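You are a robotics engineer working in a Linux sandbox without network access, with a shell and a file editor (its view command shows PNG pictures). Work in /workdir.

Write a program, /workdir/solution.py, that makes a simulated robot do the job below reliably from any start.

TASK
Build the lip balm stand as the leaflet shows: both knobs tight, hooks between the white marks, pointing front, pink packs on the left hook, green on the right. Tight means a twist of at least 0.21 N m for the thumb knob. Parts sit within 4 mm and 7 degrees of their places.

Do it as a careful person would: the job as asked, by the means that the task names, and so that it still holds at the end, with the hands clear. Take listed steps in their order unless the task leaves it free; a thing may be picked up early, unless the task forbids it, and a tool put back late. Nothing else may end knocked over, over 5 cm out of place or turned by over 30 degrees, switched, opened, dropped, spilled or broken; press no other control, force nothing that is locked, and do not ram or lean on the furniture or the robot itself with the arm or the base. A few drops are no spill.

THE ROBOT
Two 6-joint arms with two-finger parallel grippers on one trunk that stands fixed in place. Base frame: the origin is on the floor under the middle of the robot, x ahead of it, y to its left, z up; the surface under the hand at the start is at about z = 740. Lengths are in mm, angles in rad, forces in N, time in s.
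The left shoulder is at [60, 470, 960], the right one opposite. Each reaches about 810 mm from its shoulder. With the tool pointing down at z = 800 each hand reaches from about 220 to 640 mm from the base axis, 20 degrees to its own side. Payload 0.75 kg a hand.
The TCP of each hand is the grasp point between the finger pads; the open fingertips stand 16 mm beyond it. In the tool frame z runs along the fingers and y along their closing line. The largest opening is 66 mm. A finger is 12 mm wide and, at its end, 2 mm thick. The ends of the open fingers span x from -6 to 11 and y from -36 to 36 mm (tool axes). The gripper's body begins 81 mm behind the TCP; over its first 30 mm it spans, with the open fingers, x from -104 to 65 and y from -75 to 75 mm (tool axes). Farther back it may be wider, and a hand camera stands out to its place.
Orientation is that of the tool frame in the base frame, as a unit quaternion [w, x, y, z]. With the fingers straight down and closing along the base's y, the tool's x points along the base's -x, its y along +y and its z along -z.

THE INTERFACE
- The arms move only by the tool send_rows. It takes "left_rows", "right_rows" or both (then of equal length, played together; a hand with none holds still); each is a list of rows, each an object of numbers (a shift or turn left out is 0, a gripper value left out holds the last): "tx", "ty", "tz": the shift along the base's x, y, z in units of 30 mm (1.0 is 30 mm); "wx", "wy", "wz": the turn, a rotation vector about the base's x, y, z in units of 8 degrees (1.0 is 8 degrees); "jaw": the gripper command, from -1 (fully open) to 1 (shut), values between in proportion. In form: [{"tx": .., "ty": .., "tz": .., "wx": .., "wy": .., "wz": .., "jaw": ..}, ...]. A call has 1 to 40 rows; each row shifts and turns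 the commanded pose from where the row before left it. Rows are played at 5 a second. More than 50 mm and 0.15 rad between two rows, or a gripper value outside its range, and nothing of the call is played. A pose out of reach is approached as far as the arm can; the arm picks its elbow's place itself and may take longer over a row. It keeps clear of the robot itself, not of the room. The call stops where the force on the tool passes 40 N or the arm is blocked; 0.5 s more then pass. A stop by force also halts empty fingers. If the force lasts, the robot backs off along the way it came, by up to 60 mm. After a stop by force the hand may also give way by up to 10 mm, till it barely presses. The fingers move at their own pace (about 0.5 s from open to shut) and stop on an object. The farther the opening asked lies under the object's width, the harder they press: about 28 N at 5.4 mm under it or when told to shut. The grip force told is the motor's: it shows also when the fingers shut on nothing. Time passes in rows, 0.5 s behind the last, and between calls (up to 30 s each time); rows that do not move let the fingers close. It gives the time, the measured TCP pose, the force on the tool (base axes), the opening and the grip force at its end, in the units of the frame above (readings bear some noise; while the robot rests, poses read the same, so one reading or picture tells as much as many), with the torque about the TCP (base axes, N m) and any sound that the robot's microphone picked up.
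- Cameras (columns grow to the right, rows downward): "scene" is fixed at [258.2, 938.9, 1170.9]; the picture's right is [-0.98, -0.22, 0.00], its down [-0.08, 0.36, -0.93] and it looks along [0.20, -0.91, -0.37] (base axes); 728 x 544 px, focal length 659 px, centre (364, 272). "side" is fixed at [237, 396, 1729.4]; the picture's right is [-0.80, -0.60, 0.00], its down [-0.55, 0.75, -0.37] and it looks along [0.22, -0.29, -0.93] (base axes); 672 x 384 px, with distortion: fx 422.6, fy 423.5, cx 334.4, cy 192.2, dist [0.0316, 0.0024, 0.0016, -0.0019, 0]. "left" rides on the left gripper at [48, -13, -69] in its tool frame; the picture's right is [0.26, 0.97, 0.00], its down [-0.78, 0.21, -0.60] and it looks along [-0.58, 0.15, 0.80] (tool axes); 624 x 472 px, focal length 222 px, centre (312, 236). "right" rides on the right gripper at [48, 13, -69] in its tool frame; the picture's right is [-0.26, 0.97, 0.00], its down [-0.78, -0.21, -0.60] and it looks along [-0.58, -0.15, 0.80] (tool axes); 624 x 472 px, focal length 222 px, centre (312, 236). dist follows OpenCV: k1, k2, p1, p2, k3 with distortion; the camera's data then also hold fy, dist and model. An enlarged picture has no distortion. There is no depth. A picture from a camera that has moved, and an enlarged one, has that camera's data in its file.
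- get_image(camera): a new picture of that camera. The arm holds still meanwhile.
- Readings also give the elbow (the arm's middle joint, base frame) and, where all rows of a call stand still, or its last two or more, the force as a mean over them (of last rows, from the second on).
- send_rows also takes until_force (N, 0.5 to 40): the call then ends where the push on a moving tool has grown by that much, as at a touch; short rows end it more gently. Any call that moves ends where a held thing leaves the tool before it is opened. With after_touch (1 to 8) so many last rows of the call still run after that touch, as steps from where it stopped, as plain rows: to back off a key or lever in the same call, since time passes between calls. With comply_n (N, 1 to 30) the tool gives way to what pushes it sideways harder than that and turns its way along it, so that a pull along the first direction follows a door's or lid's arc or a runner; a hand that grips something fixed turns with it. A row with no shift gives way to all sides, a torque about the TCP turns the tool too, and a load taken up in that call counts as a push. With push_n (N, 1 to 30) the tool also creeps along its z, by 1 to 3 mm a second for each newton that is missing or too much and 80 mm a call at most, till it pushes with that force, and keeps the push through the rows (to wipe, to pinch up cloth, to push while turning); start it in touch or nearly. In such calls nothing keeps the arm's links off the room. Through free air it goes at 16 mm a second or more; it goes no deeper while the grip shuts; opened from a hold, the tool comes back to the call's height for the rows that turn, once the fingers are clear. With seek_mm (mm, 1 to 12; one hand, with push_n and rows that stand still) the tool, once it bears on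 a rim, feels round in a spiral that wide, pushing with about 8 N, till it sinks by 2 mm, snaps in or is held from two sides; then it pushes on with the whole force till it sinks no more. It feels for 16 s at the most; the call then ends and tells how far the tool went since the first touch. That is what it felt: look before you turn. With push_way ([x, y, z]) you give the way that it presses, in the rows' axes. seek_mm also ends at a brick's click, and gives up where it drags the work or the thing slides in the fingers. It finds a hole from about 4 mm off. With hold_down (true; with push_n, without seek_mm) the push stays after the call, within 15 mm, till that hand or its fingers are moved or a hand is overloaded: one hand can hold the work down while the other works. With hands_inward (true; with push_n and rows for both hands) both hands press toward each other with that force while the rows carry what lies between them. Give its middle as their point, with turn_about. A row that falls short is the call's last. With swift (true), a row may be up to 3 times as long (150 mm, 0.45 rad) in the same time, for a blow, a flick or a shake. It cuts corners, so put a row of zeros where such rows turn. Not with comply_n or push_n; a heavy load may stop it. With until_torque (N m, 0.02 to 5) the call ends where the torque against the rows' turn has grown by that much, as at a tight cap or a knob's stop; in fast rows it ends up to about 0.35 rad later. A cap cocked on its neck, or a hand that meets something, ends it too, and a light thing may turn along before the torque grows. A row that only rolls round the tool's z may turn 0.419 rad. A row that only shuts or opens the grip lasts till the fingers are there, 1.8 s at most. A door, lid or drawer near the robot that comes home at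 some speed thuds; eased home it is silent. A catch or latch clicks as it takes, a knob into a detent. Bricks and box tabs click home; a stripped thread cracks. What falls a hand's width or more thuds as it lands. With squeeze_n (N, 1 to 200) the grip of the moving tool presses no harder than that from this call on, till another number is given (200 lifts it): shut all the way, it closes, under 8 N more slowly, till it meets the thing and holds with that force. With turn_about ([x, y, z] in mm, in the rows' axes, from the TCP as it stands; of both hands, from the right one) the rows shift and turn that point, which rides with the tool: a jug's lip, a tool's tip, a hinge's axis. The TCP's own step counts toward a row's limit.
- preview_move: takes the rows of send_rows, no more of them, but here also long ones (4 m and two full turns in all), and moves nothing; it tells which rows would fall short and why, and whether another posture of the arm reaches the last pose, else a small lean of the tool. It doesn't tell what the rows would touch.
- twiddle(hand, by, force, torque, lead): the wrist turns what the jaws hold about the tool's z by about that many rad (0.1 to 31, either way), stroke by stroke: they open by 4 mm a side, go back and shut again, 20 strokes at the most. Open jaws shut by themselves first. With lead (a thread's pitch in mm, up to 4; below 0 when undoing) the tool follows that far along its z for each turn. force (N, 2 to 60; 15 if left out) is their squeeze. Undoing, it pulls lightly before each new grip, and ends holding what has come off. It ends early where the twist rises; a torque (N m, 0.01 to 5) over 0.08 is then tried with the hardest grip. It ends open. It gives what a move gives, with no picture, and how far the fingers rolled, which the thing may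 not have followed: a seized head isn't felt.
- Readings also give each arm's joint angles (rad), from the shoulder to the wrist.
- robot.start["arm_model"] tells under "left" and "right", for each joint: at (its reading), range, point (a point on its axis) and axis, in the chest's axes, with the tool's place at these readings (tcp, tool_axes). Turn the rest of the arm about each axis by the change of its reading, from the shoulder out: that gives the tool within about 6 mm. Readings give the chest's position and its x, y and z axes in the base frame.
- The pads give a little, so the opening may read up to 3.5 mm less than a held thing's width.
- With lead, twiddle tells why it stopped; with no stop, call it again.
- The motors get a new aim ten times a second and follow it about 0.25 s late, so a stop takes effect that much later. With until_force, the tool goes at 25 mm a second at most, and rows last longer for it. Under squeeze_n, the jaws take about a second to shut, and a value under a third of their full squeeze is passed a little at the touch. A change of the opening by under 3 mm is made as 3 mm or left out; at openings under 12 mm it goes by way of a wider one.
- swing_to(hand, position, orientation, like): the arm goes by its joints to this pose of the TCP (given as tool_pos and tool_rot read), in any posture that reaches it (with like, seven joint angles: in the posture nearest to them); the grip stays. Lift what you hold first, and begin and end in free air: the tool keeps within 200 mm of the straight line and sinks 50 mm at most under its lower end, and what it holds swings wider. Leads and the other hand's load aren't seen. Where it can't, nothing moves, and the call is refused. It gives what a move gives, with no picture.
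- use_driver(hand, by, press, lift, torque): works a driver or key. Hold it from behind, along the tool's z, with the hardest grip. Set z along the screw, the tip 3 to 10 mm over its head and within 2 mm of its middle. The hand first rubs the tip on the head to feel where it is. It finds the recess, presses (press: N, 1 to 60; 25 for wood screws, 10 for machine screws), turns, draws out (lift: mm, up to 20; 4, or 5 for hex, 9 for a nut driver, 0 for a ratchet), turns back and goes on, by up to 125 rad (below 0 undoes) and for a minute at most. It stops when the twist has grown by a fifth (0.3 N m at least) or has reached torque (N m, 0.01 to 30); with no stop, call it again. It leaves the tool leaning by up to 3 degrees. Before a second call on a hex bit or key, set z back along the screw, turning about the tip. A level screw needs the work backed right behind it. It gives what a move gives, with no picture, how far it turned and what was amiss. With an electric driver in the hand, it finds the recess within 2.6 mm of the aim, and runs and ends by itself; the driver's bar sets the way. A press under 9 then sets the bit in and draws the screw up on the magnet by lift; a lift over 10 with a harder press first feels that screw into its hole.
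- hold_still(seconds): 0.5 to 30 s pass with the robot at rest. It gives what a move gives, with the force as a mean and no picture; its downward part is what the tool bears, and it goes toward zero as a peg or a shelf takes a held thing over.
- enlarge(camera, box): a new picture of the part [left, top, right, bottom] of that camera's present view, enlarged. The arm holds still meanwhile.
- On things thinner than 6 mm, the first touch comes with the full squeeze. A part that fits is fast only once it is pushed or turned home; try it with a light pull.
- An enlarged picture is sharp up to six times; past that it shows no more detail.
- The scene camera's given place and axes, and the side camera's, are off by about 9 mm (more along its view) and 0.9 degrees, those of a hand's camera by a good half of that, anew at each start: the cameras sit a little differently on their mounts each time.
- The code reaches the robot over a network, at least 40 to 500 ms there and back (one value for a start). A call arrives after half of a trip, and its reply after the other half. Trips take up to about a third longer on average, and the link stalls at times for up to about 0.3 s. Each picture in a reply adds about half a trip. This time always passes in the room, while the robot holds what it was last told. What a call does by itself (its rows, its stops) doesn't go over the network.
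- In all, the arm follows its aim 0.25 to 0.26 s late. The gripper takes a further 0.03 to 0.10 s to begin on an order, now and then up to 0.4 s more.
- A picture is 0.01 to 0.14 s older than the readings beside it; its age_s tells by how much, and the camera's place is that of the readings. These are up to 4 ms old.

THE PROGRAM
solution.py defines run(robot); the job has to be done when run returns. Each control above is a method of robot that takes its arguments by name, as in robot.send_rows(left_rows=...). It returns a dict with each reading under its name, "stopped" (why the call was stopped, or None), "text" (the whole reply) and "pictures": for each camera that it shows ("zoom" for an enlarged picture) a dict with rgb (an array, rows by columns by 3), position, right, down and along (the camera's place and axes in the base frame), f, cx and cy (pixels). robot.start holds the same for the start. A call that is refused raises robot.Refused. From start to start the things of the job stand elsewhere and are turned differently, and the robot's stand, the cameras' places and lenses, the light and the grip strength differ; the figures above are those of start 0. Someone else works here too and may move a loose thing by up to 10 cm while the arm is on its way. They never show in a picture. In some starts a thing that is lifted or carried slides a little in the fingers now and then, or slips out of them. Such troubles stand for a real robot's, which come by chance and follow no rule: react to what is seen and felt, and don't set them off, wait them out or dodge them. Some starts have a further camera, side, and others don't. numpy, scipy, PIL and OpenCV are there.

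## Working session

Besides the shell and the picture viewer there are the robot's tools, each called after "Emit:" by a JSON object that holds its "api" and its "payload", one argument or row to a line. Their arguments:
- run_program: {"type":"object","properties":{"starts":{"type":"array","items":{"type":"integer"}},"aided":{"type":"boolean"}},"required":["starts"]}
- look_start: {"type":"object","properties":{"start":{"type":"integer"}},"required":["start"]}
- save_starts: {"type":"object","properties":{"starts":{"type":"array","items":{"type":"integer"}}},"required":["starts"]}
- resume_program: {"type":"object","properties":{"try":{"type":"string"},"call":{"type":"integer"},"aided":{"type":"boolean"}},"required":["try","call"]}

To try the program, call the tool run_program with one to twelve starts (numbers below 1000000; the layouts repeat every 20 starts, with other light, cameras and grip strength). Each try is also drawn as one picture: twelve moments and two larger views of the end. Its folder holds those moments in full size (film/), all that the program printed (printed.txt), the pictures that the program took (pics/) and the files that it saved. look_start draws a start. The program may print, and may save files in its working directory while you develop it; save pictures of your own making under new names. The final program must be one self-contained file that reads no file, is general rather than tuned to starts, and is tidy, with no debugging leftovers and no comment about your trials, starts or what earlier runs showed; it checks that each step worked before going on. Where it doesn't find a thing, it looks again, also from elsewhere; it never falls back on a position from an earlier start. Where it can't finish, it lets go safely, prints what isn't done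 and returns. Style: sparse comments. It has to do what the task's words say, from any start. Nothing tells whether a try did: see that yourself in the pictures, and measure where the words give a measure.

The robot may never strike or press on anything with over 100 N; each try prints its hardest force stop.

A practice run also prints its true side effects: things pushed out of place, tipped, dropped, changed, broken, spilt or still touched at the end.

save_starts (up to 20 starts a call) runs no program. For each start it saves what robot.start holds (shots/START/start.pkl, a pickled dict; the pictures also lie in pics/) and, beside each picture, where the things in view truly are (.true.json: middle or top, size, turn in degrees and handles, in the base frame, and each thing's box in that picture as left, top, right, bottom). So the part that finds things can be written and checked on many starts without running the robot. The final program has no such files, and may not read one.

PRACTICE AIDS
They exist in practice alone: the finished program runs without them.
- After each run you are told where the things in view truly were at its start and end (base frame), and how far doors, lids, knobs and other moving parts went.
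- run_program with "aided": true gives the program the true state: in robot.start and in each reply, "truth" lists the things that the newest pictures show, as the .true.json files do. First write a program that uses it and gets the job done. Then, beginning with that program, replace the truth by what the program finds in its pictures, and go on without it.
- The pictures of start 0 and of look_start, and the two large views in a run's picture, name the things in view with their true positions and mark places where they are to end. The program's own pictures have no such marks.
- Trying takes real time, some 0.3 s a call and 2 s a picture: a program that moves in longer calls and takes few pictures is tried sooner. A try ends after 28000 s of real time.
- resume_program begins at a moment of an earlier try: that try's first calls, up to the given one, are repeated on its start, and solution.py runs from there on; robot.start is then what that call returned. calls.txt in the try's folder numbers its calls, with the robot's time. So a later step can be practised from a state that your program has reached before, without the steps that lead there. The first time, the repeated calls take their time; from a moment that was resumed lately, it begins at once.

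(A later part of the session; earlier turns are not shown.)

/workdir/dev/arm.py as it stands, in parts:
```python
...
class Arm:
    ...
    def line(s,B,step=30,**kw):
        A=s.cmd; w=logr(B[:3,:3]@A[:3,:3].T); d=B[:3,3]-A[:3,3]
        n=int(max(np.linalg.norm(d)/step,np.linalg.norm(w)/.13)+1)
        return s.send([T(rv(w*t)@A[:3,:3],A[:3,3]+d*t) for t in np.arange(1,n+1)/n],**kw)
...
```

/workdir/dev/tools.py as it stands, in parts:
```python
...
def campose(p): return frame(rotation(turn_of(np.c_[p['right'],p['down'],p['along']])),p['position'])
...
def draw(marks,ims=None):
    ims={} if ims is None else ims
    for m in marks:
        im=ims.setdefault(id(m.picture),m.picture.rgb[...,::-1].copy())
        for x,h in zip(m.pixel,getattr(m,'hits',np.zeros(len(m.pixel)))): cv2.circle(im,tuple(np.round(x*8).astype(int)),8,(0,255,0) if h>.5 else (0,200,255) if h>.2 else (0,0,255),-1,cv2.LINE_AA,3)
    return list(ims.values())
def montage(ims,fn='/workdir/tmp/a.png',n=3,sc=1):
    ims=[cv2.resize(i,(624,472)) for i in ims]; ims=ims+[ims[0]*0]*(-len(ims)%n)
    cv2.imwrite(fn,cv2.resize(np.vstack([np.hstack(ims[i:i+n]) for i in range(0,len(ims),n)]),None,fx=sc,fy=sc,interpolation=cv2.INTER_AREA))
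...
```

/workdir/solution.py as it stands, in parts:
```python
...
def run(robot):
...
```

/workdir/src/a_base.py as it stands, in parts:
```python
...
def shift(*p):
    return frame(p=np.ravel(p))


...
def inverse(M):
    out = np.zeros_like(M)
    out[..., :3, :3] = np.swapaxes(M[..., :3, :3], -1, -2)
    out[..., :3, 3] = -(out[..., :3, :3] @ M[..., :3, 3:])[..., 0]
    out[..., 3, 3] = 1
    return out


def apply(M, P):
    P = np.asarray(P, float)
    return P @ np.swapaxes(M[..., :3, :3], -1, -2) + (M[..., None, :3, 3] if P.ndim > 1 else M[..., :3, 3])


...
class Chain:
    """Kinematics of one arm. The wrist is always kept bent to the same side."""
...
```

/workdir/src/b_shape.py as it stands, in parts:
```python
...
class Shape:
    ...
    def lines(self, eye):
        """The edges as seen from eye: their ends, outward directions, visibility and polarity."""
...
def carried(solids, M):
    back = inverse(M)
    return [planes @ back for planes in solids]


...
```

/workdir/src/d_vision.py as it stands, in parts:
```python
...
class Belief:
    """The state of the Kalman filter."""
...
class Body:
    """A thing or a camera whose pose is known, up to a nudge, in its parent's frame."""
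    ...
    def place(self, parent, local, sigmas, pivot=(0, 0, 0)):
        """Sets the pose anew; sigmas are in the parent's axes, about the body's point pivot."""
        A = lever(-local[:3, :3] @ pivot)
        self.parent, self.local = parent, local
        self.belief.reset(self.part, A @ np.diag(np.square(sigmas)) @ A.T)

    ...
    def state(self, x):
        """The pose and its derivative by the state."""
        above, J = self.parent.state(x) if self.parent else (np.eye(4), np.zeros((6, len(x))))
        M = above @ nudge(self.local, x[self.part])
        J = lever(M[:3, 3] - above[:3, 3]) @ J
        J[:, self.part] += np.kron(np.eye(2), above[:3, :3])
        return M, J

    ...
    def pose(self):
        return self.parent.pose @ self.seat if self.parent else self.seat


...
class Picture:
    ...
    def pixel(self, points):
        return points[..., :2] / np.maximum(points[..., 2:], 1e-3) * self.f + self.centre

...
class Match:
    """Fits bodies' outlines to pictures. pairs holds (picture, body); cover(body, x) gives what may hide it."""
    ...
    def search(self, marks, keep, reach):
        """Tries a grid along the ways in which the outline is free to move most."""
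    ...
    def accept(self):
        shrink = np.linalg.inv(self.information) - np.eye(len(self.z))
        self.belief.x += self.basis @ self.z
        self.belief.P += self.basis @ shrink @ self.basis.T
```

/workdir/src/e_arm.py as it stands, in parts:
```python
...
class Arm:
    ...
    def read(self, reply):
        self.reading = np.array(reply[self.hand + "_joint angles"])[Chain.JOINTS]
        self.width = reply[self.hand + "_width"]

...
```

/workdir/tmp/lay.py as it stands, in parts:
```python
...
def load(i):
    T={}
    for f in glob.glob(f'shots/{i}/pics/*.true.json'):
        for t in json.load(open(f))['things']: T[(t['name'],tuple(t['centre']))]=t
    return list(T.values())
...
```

View /workdir/tmp/a.png

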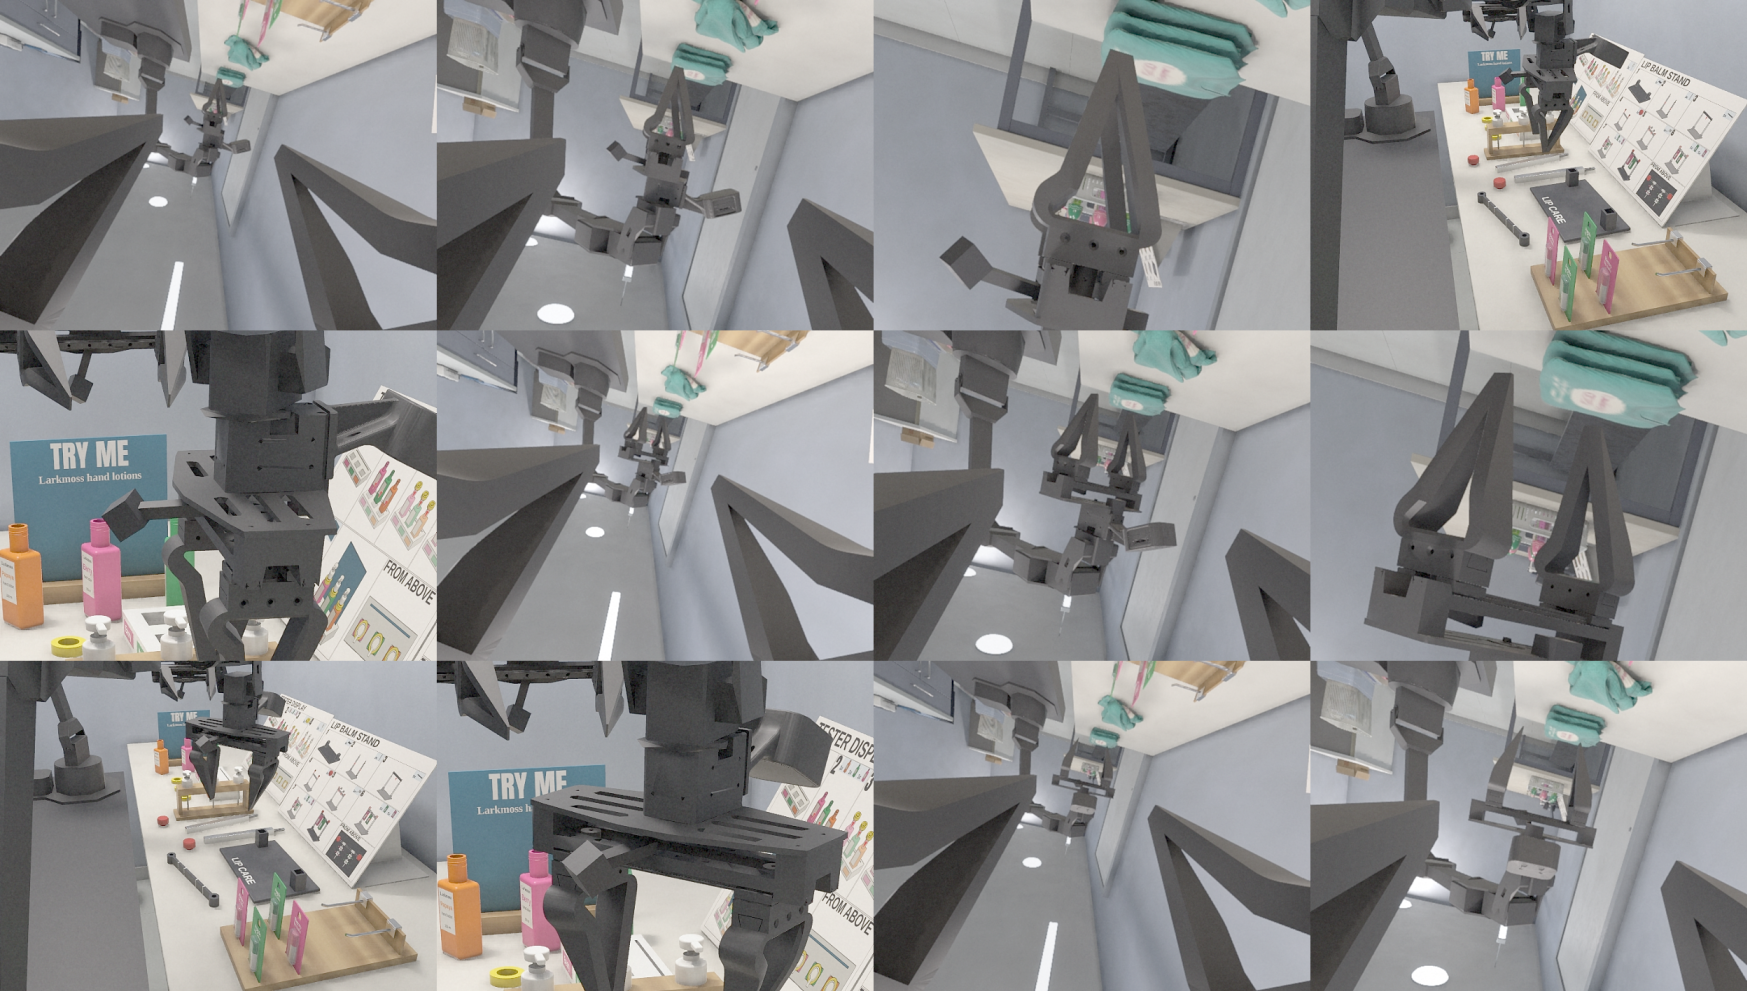

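```bash
cd /workdir; export OMP_NUM_THREADS=1; cat > tmp/t1.py <<'E'
import sys; sys.path.insert(0,'/workdir/dev')
from tools import *
st,pics=pickle.load(open('runs/012_start3/pics.pkl','rb'))
P=[p for p in pics if p.get('w') is not None and p['f']<300 and p['cam']=='right']
ims=[(255*(p['rgb'][...,::-1]/255.)**.5).astype(np.uint8) for p in P]
c=Chain(st,'right'); Xm=inverse(c.pose(np.array(st['right_joint angles'])[Chain.JOINTS]))@campose(st['pictures']['right']); print(Xm)
for p,im in zip(P,ims):
    for s,n in((-1,'fingera'),(1,'fingerb')):
        E=SHAPES[n].edges
        for e in E:
            q=apply(inverse(Xm)@shift(0,s*p['w']/2,0),np.array([e[:3],e[3:6]])); uv=q[:,:2]/q[:,2:]*p['f']+[p['cx'],p['cy']]
            cv2.line(im,tuple(uv[0].astype(int)),tuple(uv[1].astype(int)),(0,255,0),1)
montage([ims[i] for i in (0,2,3,5)],n=2,sc=1.3)
E
python3 tmp/t1.py
```

```text
[[ -0.26  -0.78  -0.58  48.61]
 [  0.97  -0.21  -0.15  11.42]
 [ -0.    -0.6    0.8  -70.09]
 [  0.     0.     0.     1.  ]]
```

View /workdir/tmp/a.png

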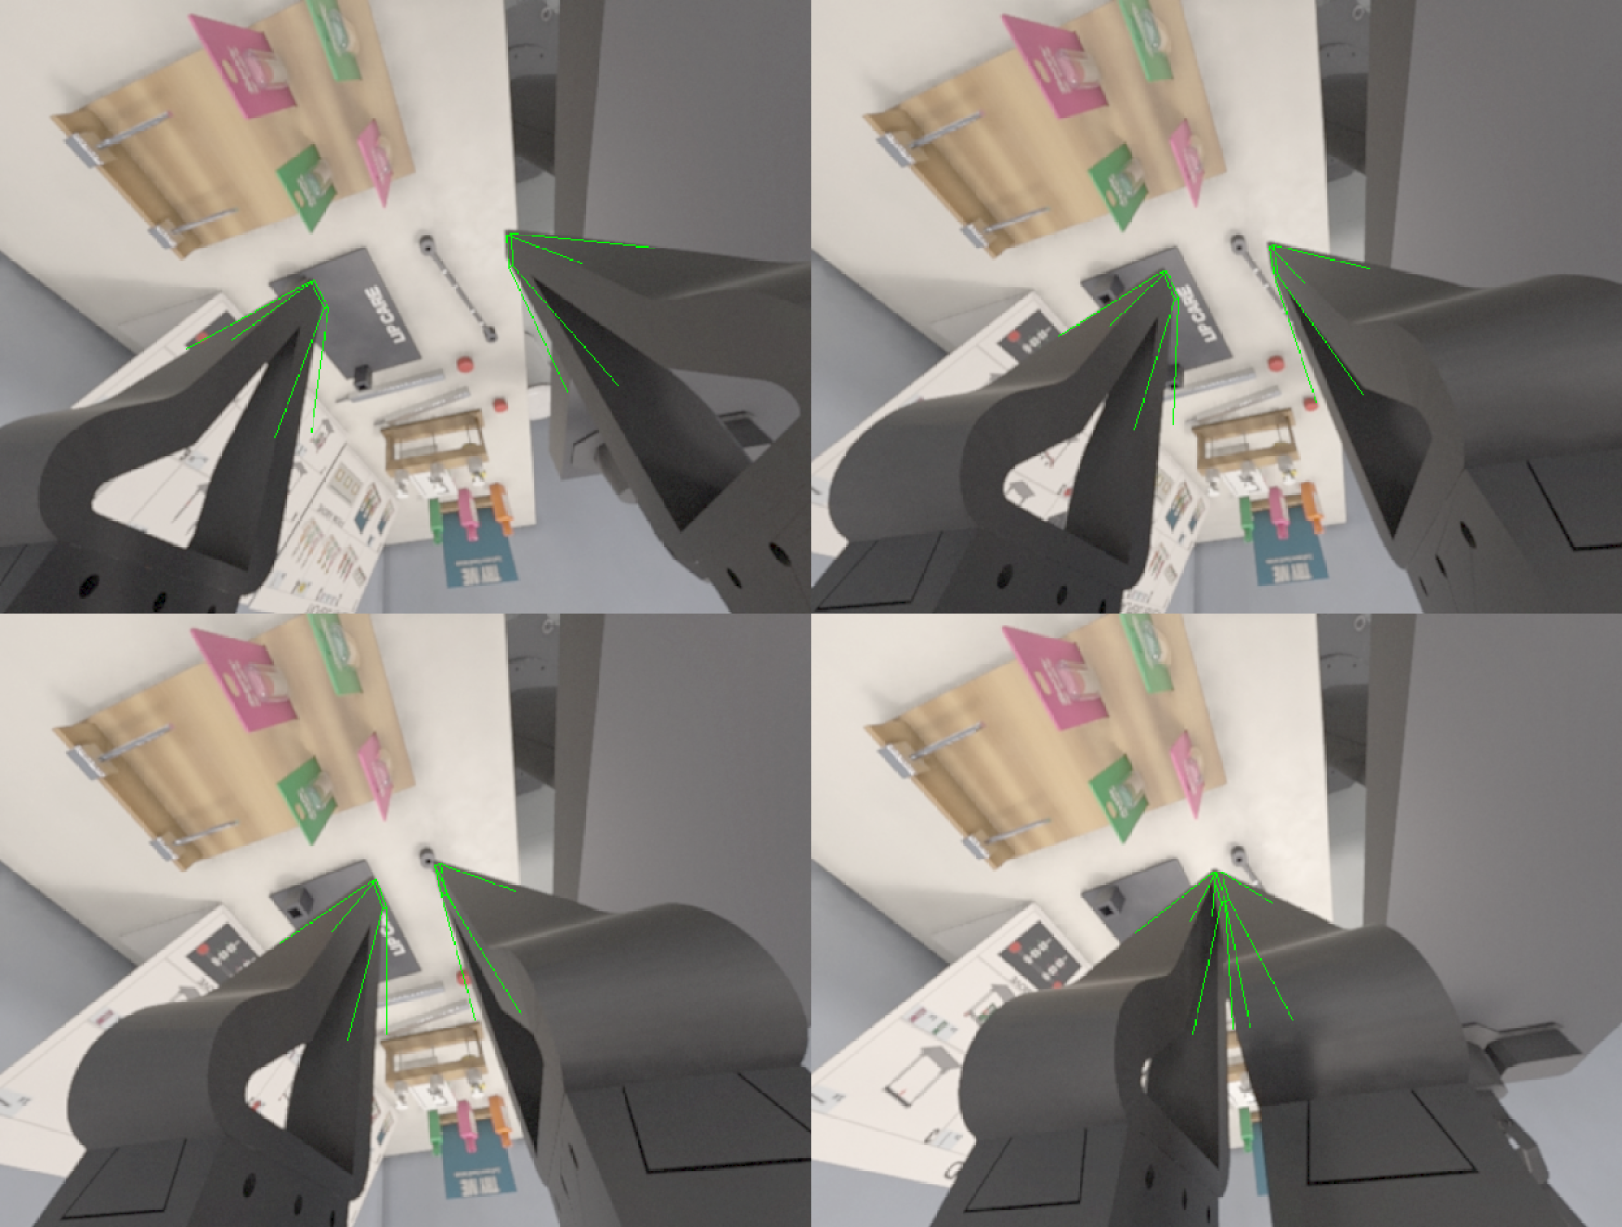

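```bash
cd /workdir; export OMP_NUM_THREADS=1; cat > dev/fing.py <<'E'
from tools import *
import json
GF='/workdir/dev/G.json'; G.update(json.load(open(GF)))
NAMES=[f'f{i}' for i in range(10)]
def mount(st,h): return inverse(Chain(st,h).pose(np.array(st[h+'_joint angles'])[Chain.JOINTS]))@campose(st['pictures'][h])
st,pics=pickle.load(open('/workdir/runs/012_start3/pics.pkl','rb'))
D=[dict(X=mount(st,h),pics=[(p,p['w']) for p in pics if p.get('w') is not None and p['cam']==h],s=[4,4,4,.009,.009,.009]) for h in HANDS]
T=Chain(st,'right')
for k in range(0,25,5):
    pass
for i in range(20):
    s=pickle.load(open(f'/workdir/shots/{i}/start.pkl','rb'))
    D+=[dict(X=mount(s,h),pics=[(s['pictures'][h],s[h+'_width'])],s=[4,4,4,.009,.009,.009]) for h in HANDS]
def solve(d):
    B=Belief(); cam=Body(B); cam.place(None,d['X'],d['s']); pairs=[]
    for p,w in d['pics']:
        P=Picture(p,cam); two=[]
        for s,n in((-1,'fingera'),(1,'fingerb')):
            b=Body(B,n); b.place(None,shift(0,s*w/2,0),[.05,.15,.05,1e-4,1e-4,1e-4]); pairs.append((P,b)); two.append(b)
        two[0].mate,two[1].mate=two[1],two[0]
    m=Match(B,pairs,lambda b,x:carried(b.mate.shape.solids,b.mate.state(x)[0])).run(); m.accept(); return m,cam
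def one(k):
    m,cam=solve(D[k]); n=len(NAMES); Jg=[]
    for mk in m.marks:
        view=inverse(cam.pose)@mk.body.pose; eye=inverse(view)[:3,3]; J=np.zeros((len(mk.edge),n))
        def at(s):
            a,b=s.lines(eye)[:2]; return (mk.picture.pixel(apply(view,a[mk.edge]+(b-a)[mk.edge]*mk.share[:,None]))*mk.normal).sum(1)
        x0=at(mk.body.shape)
        for j,name in enumerate(NAMES): J[:,j]=np.clip((at(VAR[mk.body.kind,name])-x0)/.02,-40,40)
        Jg.append(J)
    Jg=np.concatenate(Jg); Jz,w,r=(np.concatenate([getattr(k,a) for k in m.marks]) for a in('across','trust','miss'))
    Hgz=(Jg.T*w)@Jz
    # the prior on the mount counts too
    return (Jg.T*w)@Jg-Hgz@np.linalg.solve(m.information,Hgz.T),Jg.T@(w*r),m.quality,cam.belief.x[:6]
for it in range(int(sys.argv[1])):
    for k in ('fingera','fingerb'): SHAPES[k]=MAKE[k](G)
    VAR={(k,n):MAKE[k]({**G,n:G[n]+.02}) for k in ('fingera','fingerb') for n in NAMES}
    R=[one(k) for k in range(len(D))]
    H=sum(r[0] for r in R)+np.eye(10)*.3; d=np.linalg.solve(H,sum(r[1] for r in R)); sg=np.sqrt(np.diag(np.linalg.inv(H)))
    for n,v in zip(NAMES,d): G[n]=round(G[n]+float(np.clip(v,-1.5,1.5)),3)
    print(np.mean([r[2] for r in R]),R[0][2],R[1][2],' '.join(f'{n}={G[n]:.2f}({v:+.1f}±{s:.1f})' for n,v,s in zip(NAMES,d,sg)))
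    xs=np.array([r[3] for r in R])*[1,1,1,1e3,1e3,1e3]; print('   mean',xs[0::2].mean(0),xs[1::2].mean(0),'std',xs.std(0))
json.dump(G,open(GF,'w'))
for k in ('fingera','fingerb'): SHAPES[k]=MAKE[k](G)
ims=draw(solve(D[1])[0].marks); ims=[(255*(i/255.)**.6).astype(np.uint8) for i in ims]; montage([ims[i] for i in (0,1,5,7,9,11)],n=3,sc=1)
E
cd dev; python3 fing.py 6
```

```text
0.5238746537076006 0.43531729081338527 0.41338045554896746 f0=7.50(+2.6±0.5) f1=-4.50(+2.2±0.5) f2=20.66(+0.7±0.5) f3=-22.50(+2.6±0.6) f4=1.51(+0.0±0.1) f5=17.14(+0.1±0.3) f6=2.79(-0.0±0.1) f7=17.00(+0.0±1.8) f8=2.79(-0.0±0.1) f9=-1.50(-1.7±0.6)
   mean [ -1.09   0.31   1.87   2.8  -22.21  -0.83] [ -2.68   0.19   3.84   3.64 -14.1    2.91] std [ 3.77  3.74  5.01 12.33 11.5   9.59]
0.5356774197938478 0.451872791764234 0.4467877137931725 f0=9.00(+1.9±0.5) f1=-3.56(+0.9±0.5) f2=20.50(-0.2±0.5) f3=-21.00(+2.3±0.6) f4=1.50(-0.0±0.1) f5=18.15(+1.0±0.3) f6=3.04(+0.3±0.1) f7=17.00(+0.0±1.8) f8=2.92(+0.1±0.1) f9=-3.00(-1.7±0.6)
   mean [ -1.04  -0.29   3.07   5.84 -18.56  -5.32] [ -1.07   0.46   2.16   0.25 -14.04   5.81] std [ 3.64  3.09  4.81 11.11  9.26 10.76]
0.5704662451259436 0.4948759005631751 0.4979582881252989 f0=9.83(+0.8±0.5) f1=-3.89(-0.3±0.5) f2=20.23(-0.3±0.5) f3=-19.50(+1.5±0.6) f4=1.44(-0.1±0.1) f5=19.42(+1.3±0.3) f6=3.33(+0.3±0.1) f7=17.00(+0.0±1.8) f8=3.06(+0.1±0.1) f9=-3.61(-0.6±0.6)
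   mean [-0.25 -0.25  0.16  3.58 -6.26 -3.84] [-0.62  0.36  1.68 -0.99 -6.69  6.57] std [ 3.78  3.61  5.01  8.38  7.48 10.42]
0.6442213042532355 0.547042962950361 0.5441251929377288 f0=10.64(+0.8±0.5) f1=-3.58(+0.3±0.5) f2=20.06(-0.2±0.5) f3=-18.00(+1.5±0.6) f4=1.27(-0.2±0.1) f5=19.48(+0.1±0.3) f6=3.39(+0.1±0.1) f7=17.00(+0.0±1.8) f8=3.37(+0.3±0.1) f9=-5.11(-2.5±0.6)
   mean [-0.99  0.38  2.45  3.33 -0.6  -0.58] [-1.02 -0.89  3.43 -3.63 -1.54  0.5 ] std [3.94 3.15 4.82 7.6  5.42 9.85]
0.6723128350158722 0.5634597751625096 0.5547738420071541 f0=11.05(+0.4±0.5) f1=-2.97(+0.6±0.5) f2=20.00(-0.1±0.5) f3=-17.74(+0.3±0.6) f4=1.15(-0.1±0.1) f5=19.85(+0.4±0.3) f6=3.46(+0.1±0.1) f7=17.00(+0.0±1.8) f8=3.79(+0.4±0.1) f9=-6.61(-1.8±0.6)
   mean [-0.8   0.99  1.57  2.86  3.31  2.45] [-0.85 -1.3   2.38 -3.47  2.35 -1.76] std [3.93 3.55 4.57 6.87 4.78 9.75]
0.6771956195331098 0.5825414862050856 0.576623268189897 f0=11.13(+0.1±0.5) f1=-2.54(+0.4±0.5) f2=19.85(-0.2±0.5) f3=-18.31(-0.6±0.6) f4=1.14(-0.0±0.1) f5=20.75(+0.9±0.3) f6=3.55(+0.1±0.1) f7=17.00(+0.0±1.8) f8=4.31(+0.5±0.1) f9=-6.73(-0.1±0.6)
   mean [-0.02  0.78 -0.24  2.14  0.54  1.73] [-0.21 -0.89  0.84 -1.81 -1.33  2.66] std [4.16 2.98 3.85 6.57 4.27 9.62]
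```

View /workdir/tmp/a.png

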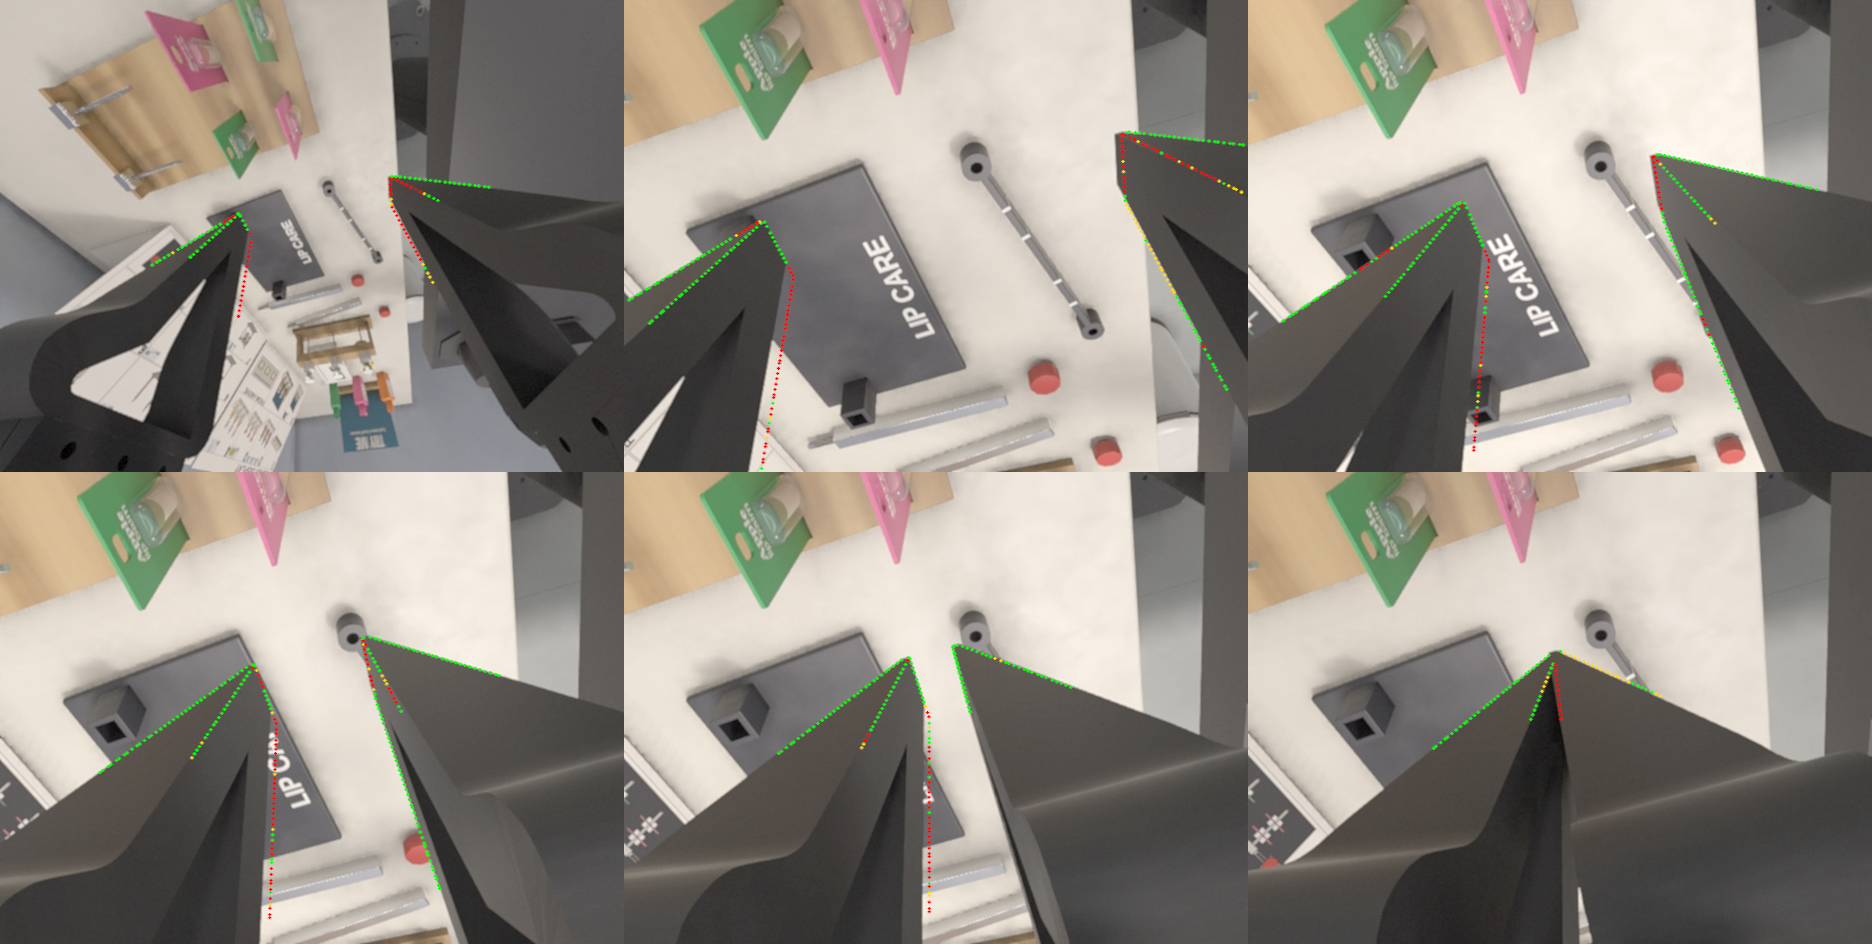

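```bash
cd /workdir; export OMP_NUM_THREADS=1; cat > tmp/t1.py <<'E'
import sys; sys.path.insert(0,'/workdir/dev')
from tools import *
st,pics=pickle.load(open('runs/012_start3/pics.pkl','rb'))
g=lambda p:(255*(p['rgb'][...,::-1]/255.)**.5).astype(np.uint8)
ims=[g(pics[i]) for i in (2,17,22,51)]+[g(p) for p in pics if p.get('w') in (66.0,) and p['f']>300]
montage(ims,n=3,sc=1)
E
python3 tmp/t1.py
```

```text
(no output)
```

View /workdir/tmp/a.png

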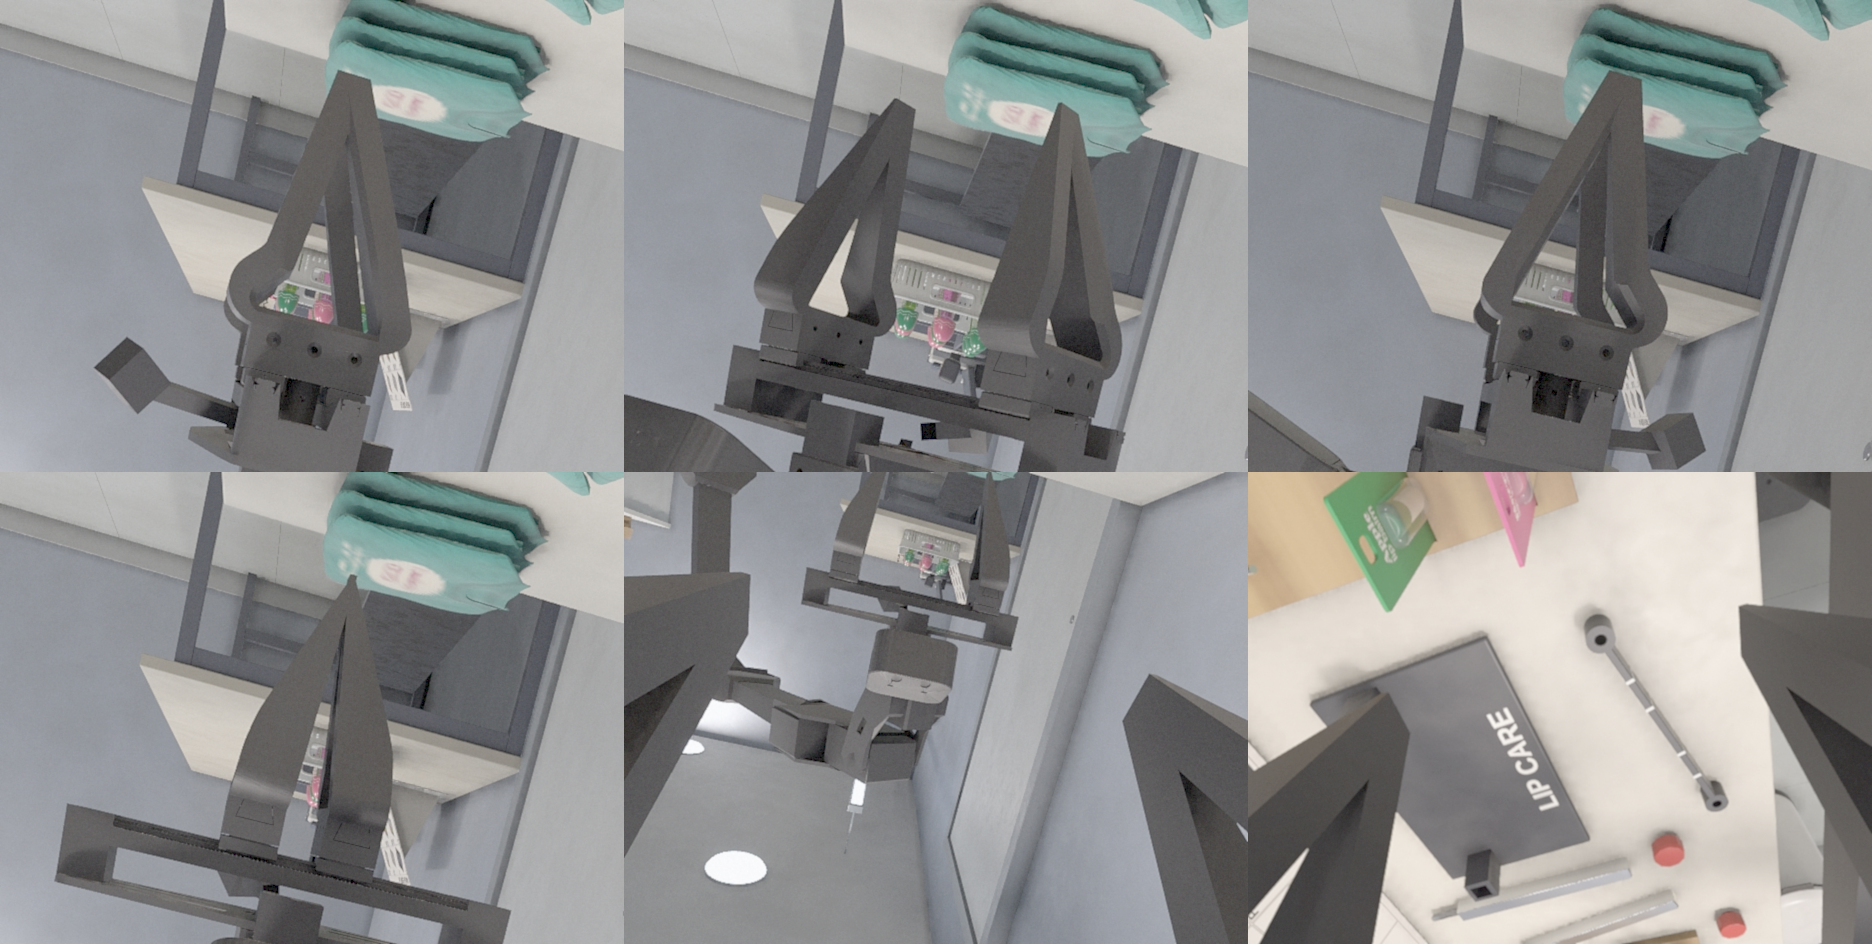

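```bash
cd /workdir; export OMP_NUM_THREADS=1; python3 - <<'E'
import re,json
s=open('dev/fing.py').read()
s=s.replace("T=Chain(st,'right')\nfor k in range(0,25,5):\n    pass\n","""for k,w in ((2,66),(7,66),(12,66),(17,66),(22,66),(51,0)):
    D.append(dict(X=None,pics=[(pics[k],w)],k=k))
TOOL={}
""")
s=s.replace("def solve(d):\n    B=Belief(); cam=Body(B); cam.place(None,d['X'],d['s']); pairs=[]","""def solve(d):
    B=Belief(); cam=Body(B); pairs=[]
    if d['X'] is None: cam.place(None,d['X0'],[12,12,12,.05,.05,.05],pivot=inverse(d['X0'])[:3,3])
    else: cam.place(None,d['X'],d['s'])""")
s=s.replace("[.05,.15,.05,1e-4,1e-4,1e-4]","[.05,.15+.5*(w>60),.05,1e-4,1e-4,1e-4]")
s=s.replace("for it in range(int(sys.argv[1])):","""import re
talk=open('/workdir/runs/012_start3/talk.txt').read().split('## ')
pose=None; k=0; P={}
for t in talk:
    a=re.search(r'right_joint angles: (\\[.*?\\])',t)
    if a: pose=Chain(st,'right').pose(np.array(eval(a.group(1)))[Chain.JOINTS])
    if re.match(r'\\d+ (enlarge|get_image)',t): P[k]=pose; k+=1
for d in D:
    if d['X'] is None: d['X0']=inverse(P[d['k']] if P[d['k']] is not None else Chain(st,'right').pose(np.array(st['right_joint angles'])[Chain.JOINTS]))@campose(d['pics'][0][0])
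if len(sys.argv)>2: G.update(eval(sys.argv[2]))
for it in range(int(sys.argv[1])):""")
s=s.replace("xs=np.array([r[3] for r in R])","xs=np.array([r[3] for r in R[8:]])").replace("R[0][2],R[1][2]","np.round([r[2] for r in R[:8]],2)")
s=s.replace("ims=draw(solve(D[1])[0].marks);","ims=draw(solve(D[1])[0].marks); ims=[ims[i] for i in (1,5,9)]+[draw(solve(D[k])[0].marks)[0] for k in (2,5,7)];").replace("montage([ims[i] for i in (0,1,5,7,9,11)]","montage(ims")
open('dev/fing.py','w').write(s)
E
ls runs/012_start3; cd dev; python3 fing.py 6 "dict(f0=9,f1=-2,f2=19,f3=-20,f4=1.3,f5=19,f6=4,f7=19,f8=5.5,f9=-1)"
```

```text
calls.txt
film
film.png
p000_left_a0.png
p001_left_a0.png
p002_left_a0.png
p003_scene_a0.png
p004_scene_a0.png
p005_left_a45.png
p006_left_a45.png
p007_left_a45.png
p008_scene_a45.png
p009_scene_a45.png
p010_left_a90.png
p011_left_a90.png
p012_left_a90.png
p013_scene_a90.png
p014_scene_a90.png
p015_left_a135.png
p016_left_a135.png
p017_left_a135.png
p018_scene_a135.png
p019_scene_a135.png
p020_left_a180.png
p021_left_a180.png
p022_left_a180.png
p023_scene_a180.png
p024_scene_a180.png
p025_left_w66.png
p026_left_w66.png
p027_right_w66.png
p028_right_w66.png
p029_left_w50.png
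p030_left_w50.png
p031_right_w50.png
p032_right_w50.png
p033_left_w35.png
p034_left_w35.png
p035_right_w35.png
p036_right_w35.png
p037_left_w20.png
p038_left_w20.png
p039_right_w20.png
p040_right_w20.png
p041_left_w8.png
p042_left_w8.png
p043_right_w8.png
p044_right_w8.png
p045_left_w0.png
p046_left_w0.png
p047_right_w0.png
p048_right_w0.png
p049_left_shut.png
p050_left_shut.png
p051_left_shut.png
p052_scene_shut.png
p053_scene_shut.png
pics
pics.pkl
printed.txt
solution.pyTraceback (most recent call last):
  File "/workdir/dev/fing.py", line 38, in <module>
    talk=open('/workdir/runs/012_start3/talk.txt').read().split('## ')
         ~~~~^^^^^^^^^^^^^^^^^^^^^^^^^^^^^^^^^^^^^
FileNotFoundError: [Errno 2] No such file or directory: '/workdir/runs/012_start3/talk.txt'
```

View /workdir/tmp/a.png

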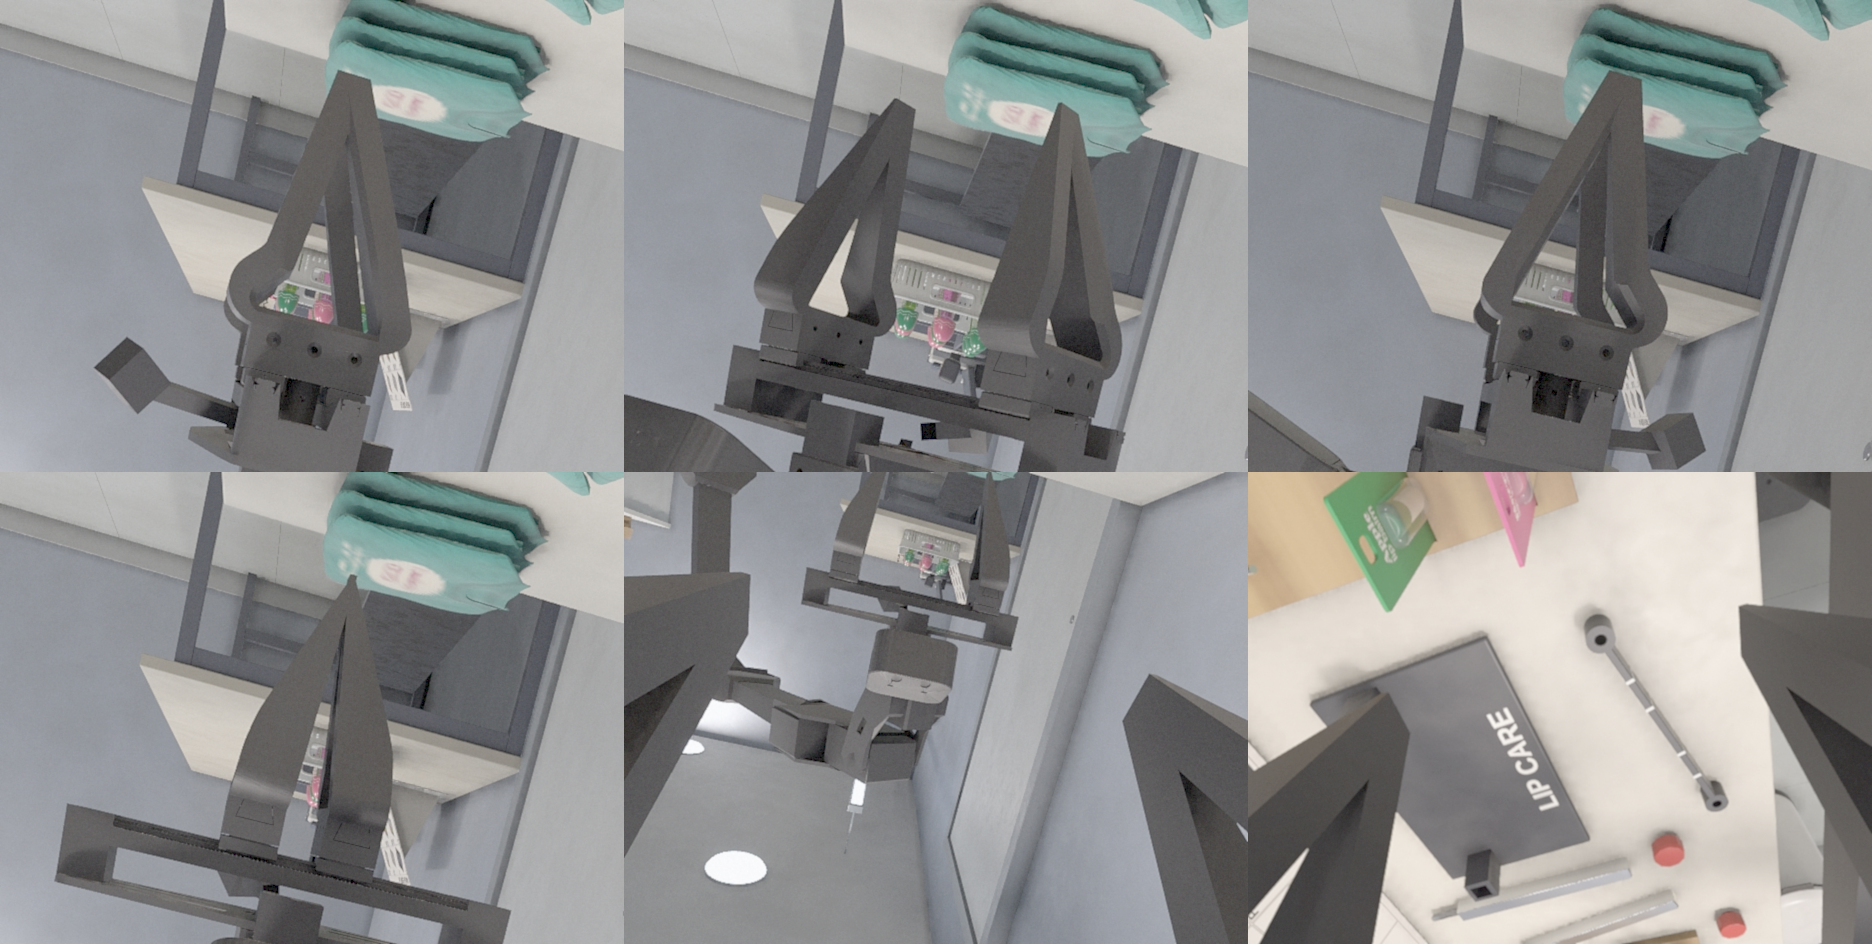

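```bash
cd /workdir; export OMP_NUM_THREADS=1; cat runs/012_start3/solution.py | head -30; python3 -c "
import pickle
st,pics=pickle.load(open('runs/012_start3/pics.pkl','rb')); print(pics[2].keys())"
```

```text
import sys; sys.path.insert(0,'/workdir/dev')
from arm import *
def run(robot):
    L=Arm(robot,'left');R=Arm(robot,'right')
    R.line(T(DOWN,[330,-120,1020])); R.fine(T(DOWN,[330,-120,1020]))
    a=np.radians(22); z=[0,-np.cos(a),-np.sin(a)]
    G=T(toolrot(z,[1,0,0]),[330,200,1120]); L.line(G); L.fine(G)
    def two(tag):
        L.last=R.last=robot.hold_still(seconds=.6)
        full=shot(robot,'left',tag=tag,arms=(L,R)); M=R.M()
        zoomat(robot,'left',full,M[:3,3]-90*M[:3,2],2,tag=tag,arms=(L,R))
        zoomat(robot,'left',full,M[:3,3]-25*M[:3,2],5,tag=tag,arms=(L,R))
        full=shot(robot,'scene',tag=tag,arms=(L,R)); zoomat(robot,'scene',full,M[:3,3]-90*M[:3,2],3,tag=tag,arms=(L,R))
    for k,an in enumerate([0,45,90,135,180]):
        G=T(Rz(np.radians(an))@DOWN,[330,-120,1020]); R.line(G); R.fine(G); two(f'a{an}')
    G=T(Rz(np.radians(90))@DOWN,[330,-120,1020]); R.line(G); R.fine(G)
    for w in(66,50,35,20,8,0):
        R.send([R.cmd]*4,jaw=1-2*w/66); L.send([L.cmd]*4,jaw=1-2*w/66); r=robot.hold_still(seconds=.6)
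        print(w,r['left_width'],r['right_width'])
        for h in('left','right'):
            shot(robot,h,tag=f'w{w}')['w']=r[h+'_width']; shot(robot,h,[180,120,444,320],tag=f'w{w}')['w']=r[h+'_width']
    L.send([L.cmd]*4,jaw=-1); two('shut')
    save(robot)
dict_keys(['position', 'right', 'down', 'along', 'f', 'cx', 'cy', 'age_s', 'rgb', 'cam', 'tag', 'truth', 'q'])
```

```bash
cd /workdir; export OMP_NUM_THREADS=1; python3 - <<'E'
s=open('dev/fing.py').read()
a=s.index("import re\n"); b=s.index("if len(sys.argv)>2")
s=s[:a]+"""for d in D:
    if d['X'] is None:
        q=d['pics'][0][0]['q']; q=np.array(q['right'] if isinstance(q,dict) else q[1]); q=q[Chain.JOINTS] if len(q)==7 else q
        d['X0']=inverse(Chain(st,'right').pose(q))@campose(d['pics'][0][0])
"""+s[b:]
open('dev/fing.py','w').write(s)
E
cd dev; python3 fing.py 6 "dict(f0=9,f1=-2,f2=19,f3=-20,f4=1.3,f5=19,f6=4,f7=19,f8=5.5,f9=-1)"
```

```text
0.6789698576109083 [0.61 0.6  0.81 0.51 0.51 0.5  0.73 0.45] f0=8.65(-0.3±0.5) f1=-1.51(+0.5±0.5) f2=19.14(+0.1±0.5) f3=-19.61(+0.4±0.6) f4=1.27(-0.0±0.1) f5=20.50(+3.0±0.3) f6=4.38(+0.4±0.1) f7=19.63(+0.6±0.4) f8=5.06(-0.4±0.1) f9=-0.17(+0.8±0.6)
   mean [-0.54 -0.73 -2.77 -3.53 13.14 -3.07] [-1.21 -0.11 -1.12  2.17 11.23  4.89] std [4.32 2.97 4.01 6.27 6.43 6.87]
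0.7477684028265638 [0.66 0.69 0.79 0.54 0.47 0.53 0.74 0.44] f0=8.73(+0.1±0.5) f1=-1.22(+0.3±0.5) f2=19.19(+0.1±0.5) f3=-18.88(+0.7±0.6) f4=1.46(+0.2±0.1) f5=22.00(+2.3±0.3) f6=4.55(+0.2±0.1) f7=19.76(+0.1±0.4) f8=4.73(-0.3±0.1) f9=-0.04(+0.1±0.6)
   mean [-0.36 -0.51 -1.21 -0.71  6.51 -2.68] [-1.08 -0.39  0.01  2.23  6.85  4.58] std [4.25 2.91 4.26 5.1  5.76 7.22]
0.8098977057917294 [0.75 0.76 0.8  0.56 0.47 0.63 0.73 0.47] f0=8.70(-0.0±0.5) f1=-1.24(-0.0±0.5) f2=18.97(-0.2±0.5) f3=-18.63(+0.2±0.6) f4=1.53(+0.1±0.1) f5=23.50(+1.6±0.3) f6=4.77(+0.2±0.1) f7=19.96(+0.2±0.4) f8=4.60(-0.1±0.1) f9=0.03(+0.1±0.6)
   mean [ 0.25 -0.37 -1.19  1.55  2.49 -1.54] [-0.46 -0.79  0.17 -0.78  2.66  1.95] std [4.43 3.01 4.28 4.96 5.41 6.1 ]
0.8434023373880696 [0.83 0.82 0.77 0.54 0.46 0.65 0.73 0.4 ] f0=8.72(+0.0±0.5) f1=-1.23(+0.0±0.5) f2=18.89(-0.1±0.5) f3=-18.81(-0.2±0.6) f4=1.54(+0.0±0.1) f5=24.16(+0.7±0.3) f6=4.87(+0.1±0.1) f7=21.22(+1.3±0.4) f8=4.68(+0.1±0.1) f9=0.14(+0.1±0.6)
   mean [ 0.45 -0.2  -1.06  2.41  0.37  0.12] [-0.21 -0.99  0.22 -2.13  0.55  0.26] std [4.55 3.   4.27 5.34 5.07 5.76]
0.8575466751063187 [0.84 0.83 0.78 0.66 0.51 0.66 0.74 0.48] f0=8.66(-0.1±0.5) f1=-1.28(-0.1±0.5) f2=18.76(-0.1±0.5) f3=-18.88(-0.1±0.6) f4=1.54(+0.0±0.1) f5=24.23(+0.1±0.3) f6=4.90(+0.0±0.1) f7=22.11(+0.9±0.4) f8=4.70(+0.0±0.1) f9=0.01(-0.1±0.6)
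   mean [ 0.51 -0.21 -0.94  2.16  0.18  0.45] [-0.19 -0.96  0.5  -2.6   0.22  0.04] std [4.65 2.96 4.48 5.48 4.99 5.72]
0.8626858905491867 [0.84 0.83 0.78 0.73 0.57 0.7  0.81 0.48] f0=8.62(-0.0±0.5) f1=-1.31(-0.0±0.5) f2=18.66(-0.1±0.5) f3=-18.81(+0.1±0.6) f4=1.47(-0.1±0.1) f5=24.29(+0.1±0.3) f6=4.92(+0.0±0.1) f7=23.20(+1.1±0.3) f8=4.65(-0.1±0.1) f9=-0.09(-0.1±0.6)
   mean [ 0.44 -0.23 -1.05  1.94  0.02  0.38] [-0.25 -0.96  0.38 -2.53  0.16 -0.05] std [4.66 2.97 4.47 5.45 5.05 5.71]
```

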